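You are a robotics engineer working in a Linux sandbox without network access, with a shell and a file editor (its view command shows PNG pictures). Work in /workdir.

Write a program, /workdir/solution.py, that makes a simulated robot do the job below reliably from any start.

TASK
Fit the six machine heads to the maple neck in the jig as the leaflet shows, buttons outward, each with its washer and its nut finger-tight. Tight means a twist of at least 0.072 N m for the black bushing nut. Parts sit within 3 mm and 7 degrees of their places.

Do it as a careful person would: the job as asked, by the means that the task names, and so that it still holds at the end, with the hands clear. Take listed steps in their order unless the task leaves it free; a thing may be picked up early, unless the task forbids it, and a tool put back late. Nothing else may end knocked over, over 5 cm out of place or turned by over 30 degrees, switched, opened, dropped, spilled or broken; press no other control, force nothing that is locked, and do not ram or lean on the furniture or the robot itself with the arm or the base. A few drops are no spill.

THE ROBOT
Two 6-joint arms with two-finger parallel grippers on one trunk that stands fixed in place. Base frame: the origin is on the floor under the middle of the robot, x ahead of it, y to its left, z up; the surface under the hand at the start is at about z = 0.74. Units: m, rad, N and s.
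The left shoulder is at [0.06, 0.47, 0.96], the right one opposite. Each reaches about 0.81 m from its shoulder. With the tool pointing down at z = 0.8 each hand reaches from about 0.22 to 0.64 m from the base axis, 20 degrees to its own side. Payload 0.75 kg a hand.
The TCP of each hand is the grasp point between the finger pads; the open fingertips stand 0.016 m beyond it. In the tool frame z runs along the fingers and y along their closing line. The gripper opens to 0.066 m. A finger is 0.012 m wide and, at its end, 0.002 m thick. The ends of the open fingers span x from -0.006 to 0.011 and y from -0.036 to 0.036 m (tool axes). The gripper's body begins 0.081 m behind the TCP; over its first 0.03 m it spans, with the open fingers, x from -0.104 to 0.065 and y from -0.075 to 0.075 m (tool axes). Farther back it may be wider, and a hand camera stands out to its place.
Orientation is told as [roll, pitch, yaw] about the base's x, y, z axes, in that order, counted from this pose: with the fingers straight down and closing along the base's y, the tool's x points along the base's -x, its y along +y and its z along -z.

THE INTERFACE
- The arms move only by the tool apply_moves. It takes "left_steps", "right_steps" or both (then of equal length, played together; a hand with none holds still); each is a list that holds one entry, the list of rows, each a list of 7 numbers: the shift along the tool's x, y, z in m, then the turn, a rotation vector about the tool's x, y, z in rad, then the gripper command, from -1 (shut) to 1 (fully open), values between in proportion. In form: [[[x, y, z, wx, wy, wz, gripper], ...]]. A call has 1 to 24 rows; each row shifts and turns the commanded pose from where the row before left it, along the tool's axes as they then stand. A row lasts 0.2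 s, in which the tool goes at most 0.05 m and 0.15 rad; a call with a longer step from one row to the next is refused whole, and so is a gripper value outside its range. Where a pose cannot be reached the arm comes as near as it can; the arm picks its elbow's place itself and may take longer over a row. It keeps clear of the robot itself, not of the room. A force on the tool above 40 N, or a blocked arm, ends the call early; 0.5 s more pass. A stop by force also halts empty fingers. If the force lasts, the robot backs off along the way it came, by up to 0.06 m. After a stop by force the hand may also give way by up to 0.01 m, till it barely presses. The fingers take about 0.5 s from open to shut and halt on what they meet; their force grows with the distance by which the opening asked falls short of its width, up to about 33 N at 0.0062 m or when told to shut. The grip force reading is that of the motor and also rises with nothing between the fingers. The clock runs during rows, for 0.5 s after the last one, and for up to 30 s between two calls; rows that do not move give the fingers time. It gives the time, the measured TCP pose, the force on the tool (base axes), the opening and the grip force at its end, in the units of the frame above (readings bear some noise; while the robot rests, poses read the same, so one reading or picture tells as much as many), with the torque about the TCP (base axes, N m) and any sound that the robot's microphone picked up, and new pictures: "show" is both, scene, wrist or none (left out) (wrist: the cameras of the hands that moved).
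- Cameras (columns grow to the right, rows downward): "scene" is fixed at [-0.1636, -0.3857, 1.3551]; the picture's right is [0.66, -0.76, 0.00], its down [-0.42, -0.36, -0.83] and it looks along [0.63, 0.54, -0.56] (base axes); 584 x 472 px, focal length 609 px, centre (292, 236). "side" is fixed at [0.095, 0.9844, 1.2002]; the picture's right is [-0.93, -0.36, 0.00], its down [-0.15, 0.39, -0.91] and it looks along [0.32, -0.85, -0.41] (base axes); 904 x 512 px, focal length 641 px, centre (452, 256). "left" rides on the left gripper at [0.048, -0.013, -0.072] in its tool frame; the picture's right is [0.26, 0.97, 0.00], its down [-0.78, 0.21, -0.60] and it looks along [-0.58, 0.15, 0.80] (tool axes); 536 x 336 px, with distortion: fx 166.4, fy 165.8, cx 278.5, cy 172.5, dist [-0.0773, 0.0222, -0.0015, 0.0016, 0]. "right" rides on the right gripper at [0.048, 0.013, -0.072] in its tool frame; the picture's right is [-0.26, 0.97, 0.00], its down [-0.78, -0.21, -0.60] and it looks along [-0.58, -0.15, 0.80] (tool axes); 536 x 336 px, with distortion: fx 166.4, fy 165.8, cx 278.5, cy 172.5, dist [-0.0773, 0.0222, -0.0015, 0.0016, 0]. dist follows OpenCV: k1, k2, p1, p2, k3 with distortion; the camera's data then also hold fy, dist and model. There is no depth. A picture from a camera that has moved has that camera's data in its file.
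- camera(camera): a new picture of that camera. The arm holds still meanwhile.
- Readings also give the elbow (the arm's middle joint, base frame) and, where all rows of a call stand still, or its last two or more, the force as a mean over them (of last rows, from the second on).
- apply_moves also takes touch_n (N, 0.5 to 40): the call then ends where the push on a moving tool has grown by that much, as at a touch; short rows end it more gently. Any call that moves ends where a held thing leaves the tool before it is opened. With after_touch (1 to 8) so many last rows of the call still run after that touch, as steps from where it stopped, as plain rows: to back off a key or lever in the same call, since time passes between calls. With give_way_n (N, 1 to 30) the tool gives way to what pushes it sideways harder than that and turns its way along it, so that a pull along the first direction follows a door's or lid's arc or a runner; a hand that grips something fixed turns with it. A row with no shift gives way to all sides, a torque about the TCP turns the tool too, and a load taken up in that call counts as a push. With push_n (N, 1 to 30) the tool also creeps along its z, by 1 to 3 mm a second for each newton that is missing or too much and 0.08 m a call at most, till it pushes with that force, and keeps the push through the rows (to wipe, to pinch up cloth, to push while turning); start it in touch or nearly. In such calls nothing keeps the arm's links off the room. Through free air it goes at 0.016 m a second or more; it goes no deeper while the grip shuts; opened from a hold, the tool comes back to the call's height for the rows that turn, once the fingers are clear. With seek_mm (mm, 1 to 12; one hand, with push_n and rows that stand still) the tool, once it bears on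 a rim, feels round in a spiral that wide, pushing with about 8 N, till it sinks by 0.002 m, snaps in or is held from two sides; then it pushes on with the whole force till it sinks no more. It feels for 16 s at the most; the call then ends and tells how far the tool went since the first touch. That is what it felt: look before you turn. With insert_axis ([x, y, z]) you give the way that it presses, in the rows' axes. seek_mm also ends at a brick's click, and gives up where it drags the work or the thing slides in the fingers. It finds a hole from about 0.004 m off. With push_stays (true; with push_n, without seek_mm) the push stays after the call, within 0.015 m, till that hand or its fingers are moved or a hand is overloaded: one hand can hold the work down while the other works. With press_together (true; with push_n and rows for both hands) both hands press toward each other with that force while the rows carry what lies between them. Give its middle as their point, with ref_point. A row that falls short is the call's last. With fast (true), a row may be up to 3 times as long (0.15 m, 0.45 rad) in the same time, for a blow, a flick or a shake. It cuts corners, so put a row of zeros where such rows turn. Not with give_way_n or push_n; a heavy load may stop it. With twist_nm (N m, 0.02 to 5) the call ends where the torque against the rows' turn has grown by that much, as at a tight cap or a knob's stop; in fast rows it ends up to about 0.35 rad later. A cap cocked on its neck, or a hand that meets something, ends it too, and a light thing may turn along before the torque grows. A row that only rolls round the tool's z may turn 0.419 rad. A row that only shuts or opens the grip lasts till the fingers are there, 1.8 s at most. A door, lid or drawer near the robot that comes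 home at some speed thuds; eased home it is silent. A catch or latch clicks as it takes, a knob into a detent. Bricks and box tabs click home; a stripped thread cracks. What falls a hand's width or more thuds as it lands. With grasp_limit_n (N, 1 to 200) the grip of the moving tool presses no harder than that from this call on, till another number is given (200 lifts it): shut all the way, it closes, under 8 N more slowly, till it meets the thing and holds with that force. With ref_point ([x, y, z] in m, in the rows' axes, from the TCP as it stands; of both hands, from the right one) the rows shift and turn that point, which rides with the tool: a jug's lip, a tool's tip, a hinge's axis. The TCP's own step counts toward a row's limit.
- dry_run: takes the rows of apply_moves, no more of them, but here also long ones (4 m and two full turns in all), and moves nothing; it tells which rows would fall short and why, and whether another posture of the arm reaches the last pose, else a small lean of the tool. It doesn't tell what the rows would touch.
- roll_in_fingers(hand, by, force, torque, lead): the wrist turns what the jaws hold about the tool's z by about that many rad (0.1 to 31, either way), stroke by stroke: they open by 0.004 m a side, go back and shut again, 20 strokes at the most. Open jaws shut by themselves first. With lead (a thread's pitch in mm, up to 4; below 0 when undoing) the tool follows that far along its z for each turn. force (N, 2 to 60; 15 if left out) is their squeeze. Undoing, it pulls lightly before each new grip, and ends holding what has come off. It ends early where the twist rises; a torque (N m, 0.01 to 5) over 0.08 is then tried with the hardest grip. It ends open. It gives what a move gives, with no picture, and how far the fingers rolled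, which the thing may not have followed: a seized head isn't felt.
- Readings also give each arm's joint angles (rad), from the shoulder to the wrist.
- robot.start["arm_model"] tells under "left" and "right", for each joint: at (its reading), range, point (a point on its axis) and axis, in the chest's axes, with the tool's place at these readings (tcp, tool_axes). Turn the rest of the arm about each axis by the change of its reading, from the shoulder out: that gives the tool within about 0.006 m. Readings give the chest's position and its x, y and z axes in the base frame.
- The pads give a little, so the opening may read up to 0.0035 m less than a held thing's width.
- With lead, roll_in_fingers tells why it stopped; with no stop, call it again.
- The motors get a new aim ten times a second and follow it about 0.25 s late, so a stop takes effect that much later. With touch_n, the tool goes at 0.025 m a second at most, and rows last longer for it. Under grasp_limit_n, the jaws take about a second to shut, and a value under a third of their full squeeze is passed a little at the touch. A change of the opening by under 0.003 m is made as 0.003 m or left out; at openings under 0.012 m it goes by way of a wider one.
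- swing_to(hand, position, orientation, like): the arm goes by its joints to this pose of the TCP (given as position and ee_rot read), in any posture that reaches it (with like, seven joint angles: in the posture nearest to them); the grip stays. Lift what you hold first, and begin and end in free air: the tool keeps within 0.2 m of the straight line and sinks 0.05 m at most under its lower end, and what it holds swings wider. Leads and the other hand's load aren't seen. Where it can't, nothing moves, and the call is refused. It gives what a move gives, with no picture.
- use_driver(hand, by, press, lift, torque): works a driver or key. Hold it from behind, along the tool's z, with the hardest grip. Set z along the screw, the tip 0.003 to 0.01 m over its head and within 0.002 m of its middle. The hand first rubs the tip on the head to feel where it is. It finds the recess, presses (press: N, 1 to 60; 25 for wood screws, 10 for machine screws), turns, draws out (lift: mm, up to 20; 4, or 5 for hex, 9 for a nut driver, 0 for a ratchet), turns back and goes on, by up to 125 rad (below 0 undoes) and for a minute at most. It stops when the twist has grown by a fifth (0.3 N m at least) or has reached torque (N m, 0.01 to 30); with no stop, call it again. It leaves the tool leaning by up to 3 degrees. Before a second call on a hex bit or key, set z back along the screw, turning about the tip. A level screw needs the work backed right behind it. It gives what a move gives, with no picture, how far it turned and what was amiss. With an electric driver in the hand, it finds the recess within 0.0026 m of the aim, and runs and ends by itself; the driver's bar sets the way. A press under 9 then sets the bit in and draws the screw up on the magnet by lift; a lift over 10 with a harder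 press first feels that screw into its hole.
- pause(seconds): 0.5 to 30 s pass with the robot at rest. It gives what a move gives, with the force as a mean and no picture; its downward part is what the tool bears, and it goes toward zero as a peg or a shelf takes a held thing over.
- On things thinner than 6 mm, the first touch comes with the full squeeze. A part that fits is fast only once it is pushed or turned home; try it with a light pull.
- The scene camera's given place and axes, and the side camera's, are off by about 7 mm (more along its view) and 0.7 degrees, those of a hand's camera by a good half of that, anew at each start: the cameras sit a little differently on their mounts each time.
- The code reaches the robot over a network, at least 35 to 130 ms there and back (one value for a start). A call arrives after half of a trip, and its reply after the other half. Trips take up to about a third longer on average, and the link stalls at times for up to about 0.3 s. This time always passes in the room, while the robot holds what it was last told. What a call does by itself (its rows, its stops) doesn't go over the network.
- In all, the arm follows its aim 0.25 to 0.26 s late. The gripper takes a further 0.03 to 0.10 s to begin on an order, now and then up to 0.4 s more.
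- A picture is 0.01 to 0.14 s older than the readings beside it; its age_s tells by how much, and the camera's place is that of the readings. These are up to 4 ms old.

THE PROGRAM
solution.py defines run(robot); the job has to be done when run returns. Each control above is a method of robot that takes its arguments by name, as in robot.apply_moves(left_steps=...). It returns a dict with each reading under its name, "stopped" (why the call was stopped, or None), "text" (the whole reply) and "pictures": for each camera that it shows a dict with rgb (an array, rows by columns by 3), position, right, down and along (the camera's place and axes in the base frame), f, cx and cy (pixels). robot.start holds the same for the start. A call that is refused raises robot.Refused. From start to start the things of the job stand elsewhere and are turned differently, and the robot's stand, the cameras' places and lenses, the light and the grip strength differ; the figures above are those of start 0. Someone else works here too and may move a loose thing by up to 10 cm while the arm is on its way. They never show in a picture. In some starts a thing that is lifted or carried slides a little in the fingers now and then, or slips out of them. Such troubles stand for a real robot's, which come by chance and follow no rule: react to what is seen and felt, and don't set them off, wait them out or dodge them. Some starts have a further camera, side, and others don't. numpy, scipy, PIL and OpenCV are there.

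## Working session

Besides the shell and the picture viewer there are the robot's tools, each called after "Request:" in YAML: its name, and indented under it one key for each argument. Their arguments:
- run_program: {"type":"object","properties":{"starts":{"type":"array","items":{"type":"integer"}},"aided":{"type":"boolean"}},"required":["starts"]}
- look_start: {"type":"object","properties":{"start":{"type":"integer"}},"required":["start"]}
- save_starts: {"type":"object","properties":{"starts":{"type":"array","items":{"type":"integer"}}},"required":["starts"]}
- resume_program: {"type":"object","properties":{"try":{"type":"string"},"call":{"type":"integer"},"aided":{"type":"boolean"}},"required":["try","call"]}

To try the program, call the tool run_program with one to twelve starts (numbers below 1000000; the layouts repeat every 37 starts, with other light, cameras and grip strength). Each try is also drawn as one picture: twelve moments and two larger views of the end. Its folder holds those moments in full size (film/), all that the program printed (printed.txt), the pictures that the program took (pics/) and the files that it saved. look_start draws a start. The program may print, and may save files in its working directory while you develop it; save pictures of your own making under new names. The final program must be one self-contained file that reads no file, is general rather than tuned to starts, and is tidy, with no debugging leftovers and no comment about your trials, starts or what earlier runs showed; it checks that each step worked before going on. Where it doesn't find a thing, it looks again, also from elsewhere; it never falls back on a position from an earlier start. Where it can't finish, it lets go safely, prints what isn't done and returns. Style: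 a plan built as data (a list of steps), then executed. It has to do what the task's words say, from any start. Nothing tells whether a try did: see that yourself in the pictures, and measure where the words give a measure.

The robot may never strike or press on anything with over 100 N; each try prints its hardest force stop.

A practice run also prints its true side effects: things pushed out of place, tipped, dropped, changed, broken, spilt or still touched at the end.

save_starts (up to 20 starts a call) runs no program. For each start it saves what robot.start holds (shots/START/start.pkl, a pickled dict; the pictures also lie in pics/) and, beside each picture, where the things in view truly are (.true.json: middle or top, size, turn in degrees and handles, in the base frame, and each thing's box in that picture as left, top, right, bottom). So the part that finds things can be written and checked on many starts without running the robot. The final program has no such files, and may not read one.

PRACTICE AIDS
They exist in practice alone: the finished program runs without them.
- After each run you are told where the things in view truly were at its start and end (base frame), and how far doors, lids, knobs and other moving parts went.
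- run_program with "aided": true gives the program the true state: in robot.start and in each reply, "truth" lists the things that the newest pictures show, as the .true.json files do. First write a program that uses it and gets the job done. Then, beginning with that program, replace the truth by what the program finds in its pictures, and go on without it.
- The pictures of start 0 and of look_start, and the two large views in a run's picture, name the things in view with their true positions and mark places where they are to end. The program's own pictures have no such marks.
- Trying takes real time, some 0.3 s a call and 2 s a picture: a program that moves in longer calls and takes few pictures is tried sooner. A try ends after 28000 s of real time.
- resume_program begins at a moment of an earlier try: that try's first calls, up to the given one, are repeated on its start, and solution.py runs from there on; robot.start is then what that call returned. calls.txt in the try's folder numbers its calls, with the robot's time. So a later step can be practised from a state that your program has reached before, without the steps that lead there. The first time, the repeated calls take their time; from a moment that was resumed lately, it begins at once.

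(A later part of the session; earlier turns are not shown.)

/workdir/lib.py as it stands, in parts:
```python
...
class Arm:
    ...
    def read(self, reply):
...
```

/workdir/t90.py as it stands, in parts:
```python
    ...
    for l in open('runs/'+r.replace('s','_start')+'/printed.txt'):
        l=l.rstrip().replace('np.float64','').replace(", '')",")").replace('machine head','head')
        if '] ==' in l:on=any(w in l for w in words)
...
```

```bash
cd /workdir && cat > t91.py <<'EOF'
import re,glob,sys
for d in sorted(glob.glob(f'runs/{sys.argv[1]}_start*')):
    L=open(d+'/printed.txt',errors='ignore').read().split('\n')
    for i,l in enumerate(L):
        if '== tighten' in l:
            j=i+1
            while j<len(L) and '== ' not in L[j]:j+=1
            S=[x for x in L[i+1:j] if re.match(r'\[\d+\]\s+-?\d+\.\d\d ',x)]
            if S and float(S[-1].split()[1])>1.6 or any('not tight' in x for x in L[i:j]):
                print('##',d[5:],l[:40],L[i+1][:50],len(S),'strokes',int(L[j][1:L[j].index(']')])-int(l[1:l.index(']')]),'calls')
                for x in S[-int(sys.argv[2]):]:print('  ',re.sub(r'\] \[[^]]*\] \[[^]]*\] \[',' .. ',x,1)[:170])
                print('   ',[re.sub(r' \(\[.*','',x)[-32:] for x in L[i:j] if 'on post' in x])
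EOF
python3 t91.py 030 2
```

```text
## 030_start11 [959] == tighten nut 6 1835 real 1606 [959] strokes 2.4 right 60.0 18 75 37 strokes 203 calls
   [1148]   5.90 0 60 [-0.5, -2.4, 1.2 .. 13.3] [13.3, 13.3, 13.3, 13.3] 0.06 ([24.0, 6.9, 47.6], 166.0, 0)
   [1159]   6.06 0 30 [-1.0, -2.9, -0.5 .. 13.3] [13.3, 13.3, 13.6, 14.2] 0.21 ([24.0, 6.9, 47.6], 166.0, 0)
    ['t nut [-0.4, -0.5, 40.0] -1 0.69', 'ost nut [-0.2, 0.2, 46.3] 45 0.4']
## 030_start17 [776] == tighten nut 2 1578 real 1149 [776] strokes 3.6 right 45.0 30 60 54 strokes 298 calls
   [1062]   5.75 0 45 [0.1, -1.1, 0.4 .. 14.8] [14.8, 14.4, 13.7, 13.3] 0.17 ([22.5, -38.3, 48.2], 95.0, 0)
   [1071]   5.92 0 45 [1.3, -0.4, -1.4 .. 14.8] [14.8, 14.4, 13.7, 13.0] 0.02 ([22.5, -38.3, 48.2], 95.0, 0)
    ['t nut [-0.4, -0.1, 40.3] 12 0.77', 'post nut [0.5, 0.1, 46.7] 8 0.59']
## 030_start17 [1074] == tighten nut 2 2042 real 2070 [1074] strokes 3.6 right 45.0 30 60 44 strokes 359 calls
   [1425]   7.67 23 45 [-0.2, 1.8, -2.0 .. 15.1] [15.1, 14.8, 14.0] 0.02 ([22.5, -38.3, 48.2], 95.0, 0)
   [1430]   7.67 0 7 [-0.2, -1.6, -2.9 .. 13.3] [14.0] 0.29 ([22.5, -38.3, 48.2], 95.0, 0)
    ['st nut [-0.4, -0.2, 40.1] 2 0.71', 'ost nut [0.0, 0.3, 46.7] 42 0.38']
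## 030_start21 [601] == tighten nut 1 1242 real 900 [601] strokes 0.8 right 180.0 0 128 12 strokes 126 calls
   [695]   5.21 0 180 [1.3, 1.1, -1.1 .. 13.3] [13.3, 13.3, 13.3] 0.02 ([-104.6, 229.1, 2.7], -135.0, 0)
   [724]   5.71 0 150 [3.2, 1.6, 0.8 .. 13.3] [13.3, 13.3, 13.7, 14.0] 0.18 ([-104.6, 229.1, 2.7], -135.0, 0)
    [' nut [-0.4, -0.0, 40.3] -10 0.83', 't nut [-0.4, -0.2, 46.2] 20 0.28']
## 030_start24 [708] == tighten nut 4 1552 real 1422 [708] strokes 0.8 right 180.0 0 135 13 strokes 122 calls
   [815]   5.48 0 180 [0.8, 0.5, 0.4 .. 13.3] [13.3, 13.3, 13.3, 13.3] 0.14 ([-20.0, -38.0, 43.5], -74.0, 0)
   [827]   5.98 0 60 [0.9, 1.1, 0.9 .. 13.3] [13.3, 13.3, 13.6, 14.3] 0.25 ([-20.0, -38.0, 43.5], -122.0, 0)
    ['st nut [0.2, -0.1, 40.4] 29 0.73', 't nut [-0.4, -0.4, 46.0] 14 0.37']
## 030_start27 [549] == tighten nut 1 1079 real 753 [549] strokes 3.8 right 60.0 36 68 36 strokes 208 calls
   [742]   5.83 0 60 [0.0, -1.5, -1.4 .. 13.1] [13.1, 13.1, 13.1, 13.1] 0.16 ([-102.7, -139.6, 3.3], -163.0, 0)
   [754]   6.00 0 53 [0.5, -1.7, -2.3 .. 13.1] [13.1, 13.3, 13.5, 13.9] 0.26 ([-102.7, -139.6, 3.3], -163.0, 0)
    ['st nut [-0.7, -0.1, 40.1] 7 0.64', 'ost nut [0.3, -0.2, 46.8] 3 0.46']
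## 030_start29 [577] == tighten nut 1 1132 real 822 [577] strokes 1.4 right 120.0 12 105 19 strokes 136 calls
   [704]   5.79 0 120 [-0.2, -0.6, -2.0 .. 13.2] [13.2, 13.4, 13.4, 13.6] 0.25 ([-77.7, -37.7, 3.2], 148.0, 0)
   [710]   6.13 0 15 [0.6, -1.7, -2.8 .. 13.6] [13.9, 14.3] 0.27 ([-77.7, -37.7, 3.2], 148.0, 0)
    ['t nut [-0.2, -0.2, 40.4] 48 0.65', 'st nut [-0.3, -0.9, 45.7] 6 0.34']
## 030_start31 [885] == tighten nut 6 1740 real 1540 [885] strokes 1.5 left 120.0 18 15 19 strokes 121 calls
   [999]   5.79 0 120 [-1.3, -0.2, -1.4 .. 13.3] [13.3, 13.3, 13.3, 13.3] 0.18 ([-27.6, 53.4, 43.7], 168.0, 0)
   [1003]   6.13 0 8 [-0.4, -0.8, -0.5 .. 13.3] [13.9] 0.22 ([-27.6, 53.4, 43.7], 168.0, 0)
    ['t nut [-0.1, -0.7, 40.3] 21 0.84', 'st nut [0.6, -0.4, 46.3] 18 0.39']
## 030_start33 [885] == tighten nut 6 1726 real 1533 [885] strokes 2.5 right 60.0 18 75 37 strokes 215 calls
   [1090]   5.92 0 60 [-0.7, 0.5, -0.0 .. 12.9] [12.9, 12.9, 13.3, 13.3] 0.17 ([-21.0, 44.8, 43.7], 48.0, 0)
   [1097]   6.08 0 30 [0.4, 0.5, -0.1 .. 13.3] [13.3, 13.3, 13.6, 14.0] 0.23 ([-21.0, 44.8, 43.7], 29.0, 0)
    ['st nut [-0.1, -0.2, 40.3] 0 0.59', 'st nut [-0.3, 0.1, 46.0] 44 0.39']
## 030_start34 [796] == tighten nut 6 1606 real 1414 [796] strokes 0.8 left 180.0 0 45 12 strokes 121 calls
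   [888]   5.21 0 180 [1.5, -1.8, -0.5 .. 13.3] [13.3, 13.3, 13.3] -0.04 ([18.2, 47.0, 48.0], -157.0, 0)
   [914]   5.71 0 150 [2.1, -2.1, -0.8 .. 13.3] [13.5, 13.5, 13.5, 14.0] 0.2 ([18.2, 47.0, 48.0], -157.0, 0)
    ['t nut [-0.5, -0.1, 40.6] 26 0.91', 'st nut [-0.6, 1.6, 45.6] 27 0.86']
## 030_start35 [698] == tighten nut 4 1362 real 1106 [698] strokes 0.8 right 180.0 0 128 12 strokes 129 calls
   [796]   5.21 0 180 [2.3, 6.1, 2.5 .. 13.2] [13.2, 13.2, 13.2] 0.02 ([-23.3, -34.0, 43.2], -22.0, 0)
   [824]   5.71 0 158 [2.1, 0.9, -2.2 .. 13.2] [13.5, 13.5, 13.5, 14.2] 0.24 ([-24.3, -34.0, 43.2], -169.0, 0)
    ['st nut [0.3, -0.0, 40.4] 41 0.65', 'st nut [-0.8, 0.9, 45.4] 44 0.53']
## 030_start36 [661] == tighten nut 2 1271 real 949 [661] strokes 4.7 right 60.0 42 75 38 strokes 242 calls
   [890]   5.60 0 60 [-2.0, -0.6, -2.4 .. 13.2] [13.2, 13.2, 13.3, 13.3] 0.25 ([24.2, -31.9, 48.3], -17.0, 0)
   [900]   5.77 0 22 [-2.7, 0.0, -2.5 .. 13.3] [13.5, 13.7, 13.9] 0.21 ([24.2, -31.9, 48.3], -17.0, 0)
    ['st nut [-0.1, -0.2, 40.1] 2 0.62', 'ost nut [0.3, -0.1, 46.8] 42 0.4']/workdir/t91.py:11: DeprecationWarning: 'count' is passed as positional argument
  for x in S[-int(sys.argv[2]):]:print('  ',re.sub(r'\] \[[^]]*\] \[[^]]*\] \[',' .. ',x,1)[:170])
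```

```bash
cd /workdir && grep -a -A140 "^\[776\] == tighten nut 2" runs/030_start17/printed.txt | sed -E 's/ \(\[.*//; s/\[[^]]*,[^]]*,[^]]*\] \[[^]]*,[^]]*,[^]]*\] \[[^]]*,[^]]*,[^]]*\] \[/[/' | cut -c1-70 | awk 'NR>26 && NR<70 || NR>95&&NR<110' | paste - - | column -t -s$'\t'; echo; for d in runs/030_start*; do grep -a -E '^\[[0-9]+\] +[0-9]\.[0-9][0-9] ' $d/printed.txt | sed -E 's/.*\] \[[^]]*,[^]]*,[^]]*\] \[[^]]*,[^]]*,[^]]*\] \[([0-9.]+)\] .*/\1/' | awk -v d=$d '{n++; if($1>13.9)c++; if($1<12)b++} END{printf "%s %d/%d/%d  ", substr(d,10), n,c,b}'; done
```

```text
start11 60/0/0  start17 128/86/0  start21 28/0/0  start24 28/0/0  start27 67/3/0  start29 39/0/0  start31 47/0/0  start33 60/0/0  start34 30/0/0  start35 27/0/0  start36 72/10/0  start7 12/6/0  bash: column: command not found
```

```bash
cd /workdir && grep -a -A140 "^\[776\] == tighten nut 2" runs/030_start17/printed.txt | sed -E 's/\[[^]]*,[^]]*,[^]]*\] \[[^]]*,[^]]*,[^]]*\] \[[^]]*,[^]]*,[^]]*\] \[/[/; s/\(\[[^]]*\], /(/; s/^\[[0-9]*\] +//' | cut -c1-60 | awk 'NR<66' | paste - - ; grep -a -A45 "== tighten nut 2" runs/030_start36/printed.txt | sed -E 's/\[[^]]*,[^]]*,[^]]*\] \[[^]]*,[^]]*,[^]]*\] \[[^]]*,[^]]*,[^]]*\] \[/[/; s/\(\[[^]]*\], /(/; s/^\[[0-9]*\] +//' | cut -c1-40 | head -24| paste - - - 
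```

```text
== tighten nut 2 1578 real 1149	strokes 3.6 right 45.0 30 60
0.17 0 45 [13.3] [13.3] 0.0 (95.0, 0)	0.31 0 45 [14.4] [13.3] 0.05 (95.0, 0)
0.48 0 45 [13.3] [13.3] -0.07 (95.0, 0)	0.65 0 45 [14.8] [14.8] 0.06 (95.0, 0)
0.65 7 45 [15.1] [15.1] 0.09 (95.0, 0)	0.65 30 45 [15.1] [15.1] 0.04 (95.0, 0)
0.65 0 45 [15.1] [14.8] 0.04 (95.0, 0)	0.65 15 45 [13.3] [13.3] 0.05 (95.0, 0)
0.73 0 45 [14.8] [14.8] 0.01 (95.0, 0)	0.73 8 45 [14.8] [14.8] -0.04 (95.0, 0)
0.73 0 45 [13.3] [13.3] -0.01 (95.0, 0)	0.94 0 45 [14.4] [13.3] -0.04 (95.0, 0)
1.10 0 45 [14.8] [14.8] -0.04 (95.0, 0)	1.10 7 45 [15.1] [14.8] -0.07 (95.0, 0)
1.10 30 45 [15.1] [15.1] 0.07 (95.0, 0)	1.10 0 45 [15.1] [14.8] -0.05 (95.0, 0)
1.10 15 45 [13.3] [13.3] -0.02 (95.0, 0)	1.19 0 45 [14.4] [13.3] -0.05 (96.0, 0)
1.35 0 45 [14.8] [14.8] 0.07 (96.0, 0)	1.35 8 45 [14.8] [14.8] 0.01 (96.0, 0)
1.35 0 45 [13.3] [13.3] 0.06 (96.0, 0)	1.56 0 45 [14.8] [13.3] 0.02 (96.0, 0)
1.73 0 45 [13.0] [13.0] 0.09 (96.0, 0)	1.90 0 45 [14.8] [13.3] 0.01 (96.0, 0)
2.06 0 45 [14.8] [13.3] -0.01 (96.0, 0)	2.23 0 45 [14.8] [13.3] 0.08 (96.0, 0)
2.40 0 45 [14.8] [13.3] -0.06 (96.0, 0)	2.56 0 45 [14.8] [13.3] 0.04 (96.0, 0)
2.73 0 45 [14.4] [13.0] 0.03 (96.0, 0)	2.90 0 45 [14.4] [13.3] -0.07 (96.0, 0)
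3.06 0 45 [13.3] [13.0] 0.07 (96.0, 0)	3.23 0 45 [14.8] [14.8] -0.07 (96.0, 0)
3.23 8 45 [15.1] [15.1] 0.0 (96.0, 0)	3.23 0 45 [14.8] [14.8] 0.04 (96.0, 0)
3.23 0 45 [13.3] [13.3] 0.0 (96.0, 0)	3.37 0 45 [14.4] [13.3] 0.03 (96.0, 0)
3.54 0 45 [14.8] [13.0] 0.02 (96.0, 0)	3.71 0 45 [14.8] [13.3] 0.06 (96.0, 0)
3.87 0 45 [14.8] [13.3] -0.03 (96.0, 0)	4.04 0 45 [13.3] [13.3] -0.04 (95.0, 0)
4.21 0 45 [14.8] [13.3] -0.02 (95.0, 0)	4.37 0 45 [14.8] [14.8] 0.07 (95.0, 0)
4.37 7 45 [14.8] [13.0] -0.04 (95.0, 0)	4.48 0 45 [14.4] [14.8] 0.21 (95.0, 0)
4.48 7 45 [14.4] [13.3] 0.24 (95.0, 0)	4.58 0 45 [14.8] [13.3] 0.1 (95.0, 0)
4.75 0 45 [14.8] [13.3] 0.22 (95.0, 0)	4.92 0 45 [14.8] [13.0] 0.02 (95.0, 0)
5.08 0 45 [14.8] [13.0] 0.28 (95.0, 0)	5.25 0 45 [14.8] [13.0] 0.16 (95.0, 0)
5.42 0 45 [14.8] [13.3] 0.19 (95.0, 0)	5.58 0 45 [14.8] [14.4, 13.7, 13.0] 0.13 (95.0, 0)
5.75 0 45 [14.8] [14.8, 14.4, 13.7, 13.3] 0.17 (95.0, 0)	5.92 0 45 [14.8] [14.8, 14.4, 13.7, 13.0] 0.02 (95.0, 0)
on post nut [-0.4, -0.1, 40.3] 12 0.77 (95.0, 0)	on post nut [0.5, 0.1, 46.7] 8 0.59 (95.0, 0)
tighten nut 2: the nut is not tight on its washer	== recover 2042 real 2070
== start nut 2 2042 real 2070	== tighten nut 2 2042 real 2070
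strokes 3.6 right 45.0 30 60	6.08 0 15 [14.4] [14.8, 15.1] 0.09 (95.0, 0)
6.08 7 45 [15.1] [14.8, 14.4, 13.3, 13.0] 0.18 (95.0, 0)	
== tighten nut 2 1271 real 949	strokes 4.7 right 60.0 42 75	0.08 0 60 [14.4] [13.3] 0.12 (-16.0, 0)
0.29 0 60 [13.3] [13.3] 0.14 (-16.0, 0)	0.45 0 60 [13.3] [13.3] 0.1 (-16.0, 0)	0.62 0 60 [13.3] [13.3] 0.11 (-16.0, 0)
0.79 0 60 [13.2] [13.2] 0.12 (-16.0, 0)	0.95 0 60 [13.3] [13.3] 0.11 (-16.0, 0)	1.12 0 60 [13.2] [13.2] -0.06 (-16.0, 0)
1.29 0 60 [13.2] [13.2] 0.09 (-16.0, 0)	1.45 0 60 [13.2] [13.2] 0.06 (-16.0, 0)	1.62 0 60 [13.3] [13.3] 0.14 (-16.0, 0)
1.79 0 60 [13.2] [13.2] 0.06 (-16.0, 0)	1.95 0 60 [13.3] [13.3] 0.14 (-16.0, 0)	2.12 0 60 [13.2] [13.2] 0.0 (-16.0, 0)
2.29 0 60 [13.3] [13.3] 0.15 (-16.0, 0)	2.45 0 60 [13.2] [13.2] 0.11 (-16.0, 0)	2.62 0 60 [13.2] [13.2] 0.06 (-16.0, 0)
2.79 0 60 [13.2] [13.2] 0.11 (-16.0, 0)	2.95 0 60 [13.3] [13.3] 0.12 (-16.0, 0)	3.12 0 60 [13.3] [13.3] -0.01 (-16.0, 0)
3.29 0 60 [13.2] [13.2] 0.04 (-16.0, 0)	3.45 0 60 [13.3] [13.3] -0.06 (-16.0, 0)	3.62 0 60 [13.3] [13.3] 0.06 (-16.0, 0)
```

```bash
cd /workdir && grep -a -B4 -A10 "no nut is found" runs/030_start34/printed.txt | cut -c1-260; grep -a -h "survey" runs/030_start*/printed.txt | cut -c1-200 | sed 's/np.float64//g'; grep -a -B3 -m1 "does not reach" runs/030_start7/printed.txt | cut -c1-200;  grep -a "carry nut" runs/030_start7/printed.txt | tail -4
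```

```text
[765]   touch [0.8, 0.4, 0.4] [ 0.2 -2.4 -1.3]
[766]   touch [1.3, 0.5, -0.0] [-0.4 -5.  -0.9]
[767]   dragged [0.6, -0.8, 0.0] [-0.1 -1.4  0.7]
[771] looked round [69.4, 156.5, 0.6] [0, 0, 0] [('nut', [67.7, 155.2, -0.0], np.float64(1.0), '')]
start nut 6: no nut is found within reach
[771] == recover 1559 real 1361
[771] == start nut 6 1559 real 1361
[771] carry nut 1.0 left 6 210 150 [67.7, 155.2, -0.0] [-22.0, 42.0, 40.0]
[773]   hover [0.3, 0.2, -0.0] 0.96 1.0 ([18.2, 47.0, 48.0], -157.0, 0)
[779]   touch [0.8, -0.2, 0.1] [-0.2 -4.7 -0.9]
[780]   touch [0.8, -0.2, -0.0] [-0.2 -5.1 -1.9]
[780]   near [0.1, 0.1, -0.0] 0.91
[781]   gripped 13.5 [0.3, -0.6, 0.4] [0.3, -0.2, 0.5]
[784]   in hand [0.1, 0.0, -0.0] [0. 0. 1.] 1.0 13.3 [-21.7, 41.6, 76.8] ([18.2, 47.0, 48.0], -157.0, 0)
[785]    swoop 0 [1.4, -1.5, 8.4] [-0.7  0.4]
[40] survey [0, 0, 0] [('sher', [-164.4, 148.8, 7.9], (1.0), ''), ('sher', [-164.3, 91.9, 7.9], (0.99), '')]
[39] survey [0, 0, 0] [('sher', [-163.2, 4.1, 8.3], (1.0), ''), ('sher', [-163.0, -31.5, 8.2], (1.0), ''), ('sher', [-163.5, 64.2, 8.4], (1.0), '')]
[38] survey [0, 0, 0] [('sher', [-196.9, -103.4, -0.8], (0.85), '')]
[556] survey [0, 0, 0] []
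[38] survey [0, 1, 1] [('sher', [-165.8, 131.8, 7.9], (1.0), '')]
[50] survey [0, 0, 1] [('sher', [-165.7, 131.7, 8.2], (1.0), '')]
[63] survey [0, 0, 0] [('sher', [-165.8, 131.6, 7.9], (1.0), ''), ('nut', [-49.1, 315.2, 0.3], (0.9), '')]
[39] survey [0, 0, 0] [('sher', [-163.7, 57.9, 8.6], (1.0), '')]
[36] survey [0, 0, 0] [('sher', [-164.0, -41.9, 8.2], (1.0), ''), ('sher', [-163.8, 63.8, 7.9], (1.0), '')]
[39] survey [0, 0, 0] []
[41] survey [0, 0, 0] [('sher', [-163.8, 68.4, 8.1], (0.96), '')]
[36] survey [0, 0, 0] [('sher', [-164.8, 23.2, 7.8], (0.93), '')]
[39] survey [0, 0, 0] [('sher', [-165.4, -85.2, 8.4], (1.0), ''), ('sher', [-164.0, 16.6, 7.9], (1.0), '')]
[39] survey [0, 0, 0] []
[38] survey [0, 0, 0] [('head', [-203.6, 295.4, -0.9], (0.86), '')]
[855]   touch [0.7, -0.5, 0.8] [ 0.6 -6.3 -1.6]
[855]   near [0.2, 0.0, -0.0] 1.0
[856]   gripped 13.3 [5.6, 0.7, 0.4] [5.9, -0.2, 0.2]
start nut 3: the right hand does not reach [-0.1  0.   0. ]
[923] carry nut 8.7 right 48 7 38 [-100.8, 44.2, 0.0] [22.0, 42.0, 40.0]
[943] carry nut 8.7 right 48 7 38 [-100.3, 45.0, -0.0] [22.0, 42.0, 40.0]
[964] carry nut 8.7 right 48 7 38 [-100.6, 45.2, -0.0] [22.0, 42.0, 40.0]
[988] carry nut 8.8 right 48 15 30 [-99.1, 74.7, 0.0] [22.0, 42.0, 40.0]
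```

```bash
cd /workdir && grep -a -B22 -A6 "posts do not enter" runs/030_start7/printed.txt | cut -c1-190; echo; grep -a -B6 -A14 "^lay the heel on its rest: the" runs/030_start17/printed.txt | cut -c1-190
```

```text
[407]   carried [0.8, -0.3, 0.3] [1.5, -12.3, -6.2] [0.5 5.3 0.4] 18 44.3
[408]   seen [-0.6, 123.9, 78.3, -121.9, -1.4, 5.2] expected [-0.2, -0.5, 2.3] 0.99 ([-3.1, 367.0, 61.3], -90.0, 7)
[409]   carried [1.4, 3.0, 0.3] [1.3, -3.9, 6.6] [-0.2  0.4  2. ] 15 44.3
[410]   seen [2.9, 2.3, 75.0, -91.4, -3.6, 8.0] expected [0.4, -0.6, -1.1] 0.97 ([-0.2, 246.0, 66.3], -90.0, 5)
[411]   carried [1.8, 1.8, -0.0] [0.8, -0.7, 5.2] [-0.4  0.7  2.2] 16 44.3
[416]   seen [-0.9, -0.2, 69.7, -81.2, 5.4, -0.6] expected [-2.0, -0.0, -1.8] 0.97 ([-2.2, 244.0, 63.3], -90.0, 5)
[417]   carried [-2.5, -0.3, -2.0] [-2.5, 6.6, -7.8] [-0.2  0.4  1.2] 8 44.3
[422]   seen [1.9, -0.4, 69.8, -81.3, -1.8, 8.2] expected [1.6, 0.3, 2.1] 0.97 ([-1.2, 243.0, 63.3], -90.0, 5)
[423]   carried [-2.7, -0.9, -1.6] [2.2, 8.7, -7.6] [0.7 0.6 2.2] 16 44.3
[427]   seen [0.9, 0.1, 67.5, -77.3, 0.8, 6.7] expected [0.4, 0.1, 1.1] 0.97 ([-1.2, 244.0, 62.3], -90.0, 4)
[428]   carried [2.2, -0.2, 5.6] [-10.7, -8.8, 6.3] [0.4 0.4 1.3] 9 44.3
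[429]   seen [3.1, -0.1, 63.2, -69.1, -8.6, 11.1] expected [-0.1, 0.1, -0.2] 0.97 ([-0.2, 244.0, 59.3], -90.0, 4)
[429]   shake 0.056
[431]   seen [-0.4, -1.6, 59.8, -62.7, 0.3, 2.8] expected [-0.4, -0.5, 1.4] 0.97 ([-1.2, 242.0, 57.3], -90.0, 4)
[432]   carried [0.9, -1.8, 3.4] [-5.1, -2.4, 2.3] [ 0.2 -0.1  1.6] 14 44.2
[433]   seen [1.5, -1.7, 52.8, -50.7, 0.8, 7.0] expected [0.2, 0.2, -1.5] 0.97 ([-0.2, 242.0, 53.3], -90.0, 3)
[434]   carried [2.0, -2.0, 6.9] [-13.2, -6.4, 5.1] [-0.2 -1.7  1.2] 17 44.2
[435]   seen [2.7, -2.0, 49.7, -44.4, -7.5, 9.6] expected [-0.2, -0.0, 0.6] 0.96 ([-0.2, 242.0, 52.3], -90.0, 3)
[435]   shake 0.04
[437]   seen [0.2, -1.8, 48.6, -42.9, -5.8, -2.6] expected [-0.9, 0.5, 0.5] 0.97 ([0.8, 242.0, 51.3], -90.0, 2)
[437]   shake 0.04
[439]   seen [-0.4, -2.2, 46.3, -29.8, -4.7, -0.9] expected [0.0, -0.6, 1.4] 1.0 ([-0.2, 242.0, 50.3], -90.0, 2)
lower the neck over the posts: the posts do not enter the holes
[439] == recover 991 real 699
[442] == keep the neck off the plate 994 real 702
[445] neck [269.2, 252.7, 0.0] [269.2, 252.7, 0.0, 0.0, 0.0, 261.8] 0.0
[445] neck [0.0, 0.0, 24.0] [1.3, -1.3, 24.5, -1.9, -5.5, -0.4] 0.94
[445] == refine the calibration 1006 real 707
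[445] == lay the heel on its rest 1006 real 708

[332] hold 0.53 0.52 0 9
[334] hover [1.1, -0.0, 0.3, 1.8, -0.2, -4.0] 0.93
[342] gripped 53.3 [0.3, -0.9, -0.2]
[343]   carried [1.1, -0.8, 0.7] [0.2, -6.1, -3.6] [0.4 5.2 1.8] 12 53.3
[344]   carried [0.5, -5.3, 3.0] [-0.9, -3.9, -6.8] [0.9 0.1 0.6] 6 53.3
[345]   carried [-1.1, -1.5, -7.4] [-6.0, 8.3, -2.0] [0.5 5.7 1.9] 13 53.3
lay the heel on its rest: the left arm was stopped: stopped in row 14 (left hand): the held thing left the tool; the commanded pose is now the measured one
[346] == recover 773 real 536
[349] == keep the neck off the plate 776 real 538
[351] neck [100.1, 102.1, 0.0] [96.5, 102.3, 3.7, 40.9, 13.5, 150.6] 0.98
[357] == refine the calibration 800 real 550
[357] == lay the heel on its rest 800 real 550
[362] neck [100.1, 100.1, 0.0] [96.7, 102.0, 4.0, 36.4, 8.8, 152.2] 1.0
[362] hold 0.58 0.52 0 9
[363] hover [-0.9, -0.5, 2.5, 3.6, 0.0, 0.3] 0.87
[369] gripped 52.2 [-0.4, -0.5, -1.8]
[370]   carried [4.7, -0.1, 9.3] [12.0, -11.2, -18.7] [-0.4 -5.4 -2.6] 11 51.8
[371]   carried [-4.2, 2.2, -6.8] [-3.7, 16.7, 6.5] [-0.7  0.4  1.4] 12 51.8
[372]   carried [0.5, 0.3, -1.9] [-1.3, 2.6, -2.3] [0.2 4.9 0.9] 18 51.8
[373]   carried [2.4, -4.8, 0.0] [0.1, -4.3, -5.1] [ 0.2  4.3 -0.3] 16 51.8
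[374]   carried [-0.5, -3.9, -0.1] [0.1, -0.8, 0.4] [ 0.4 -0.  -0.2] 1 51.8
```

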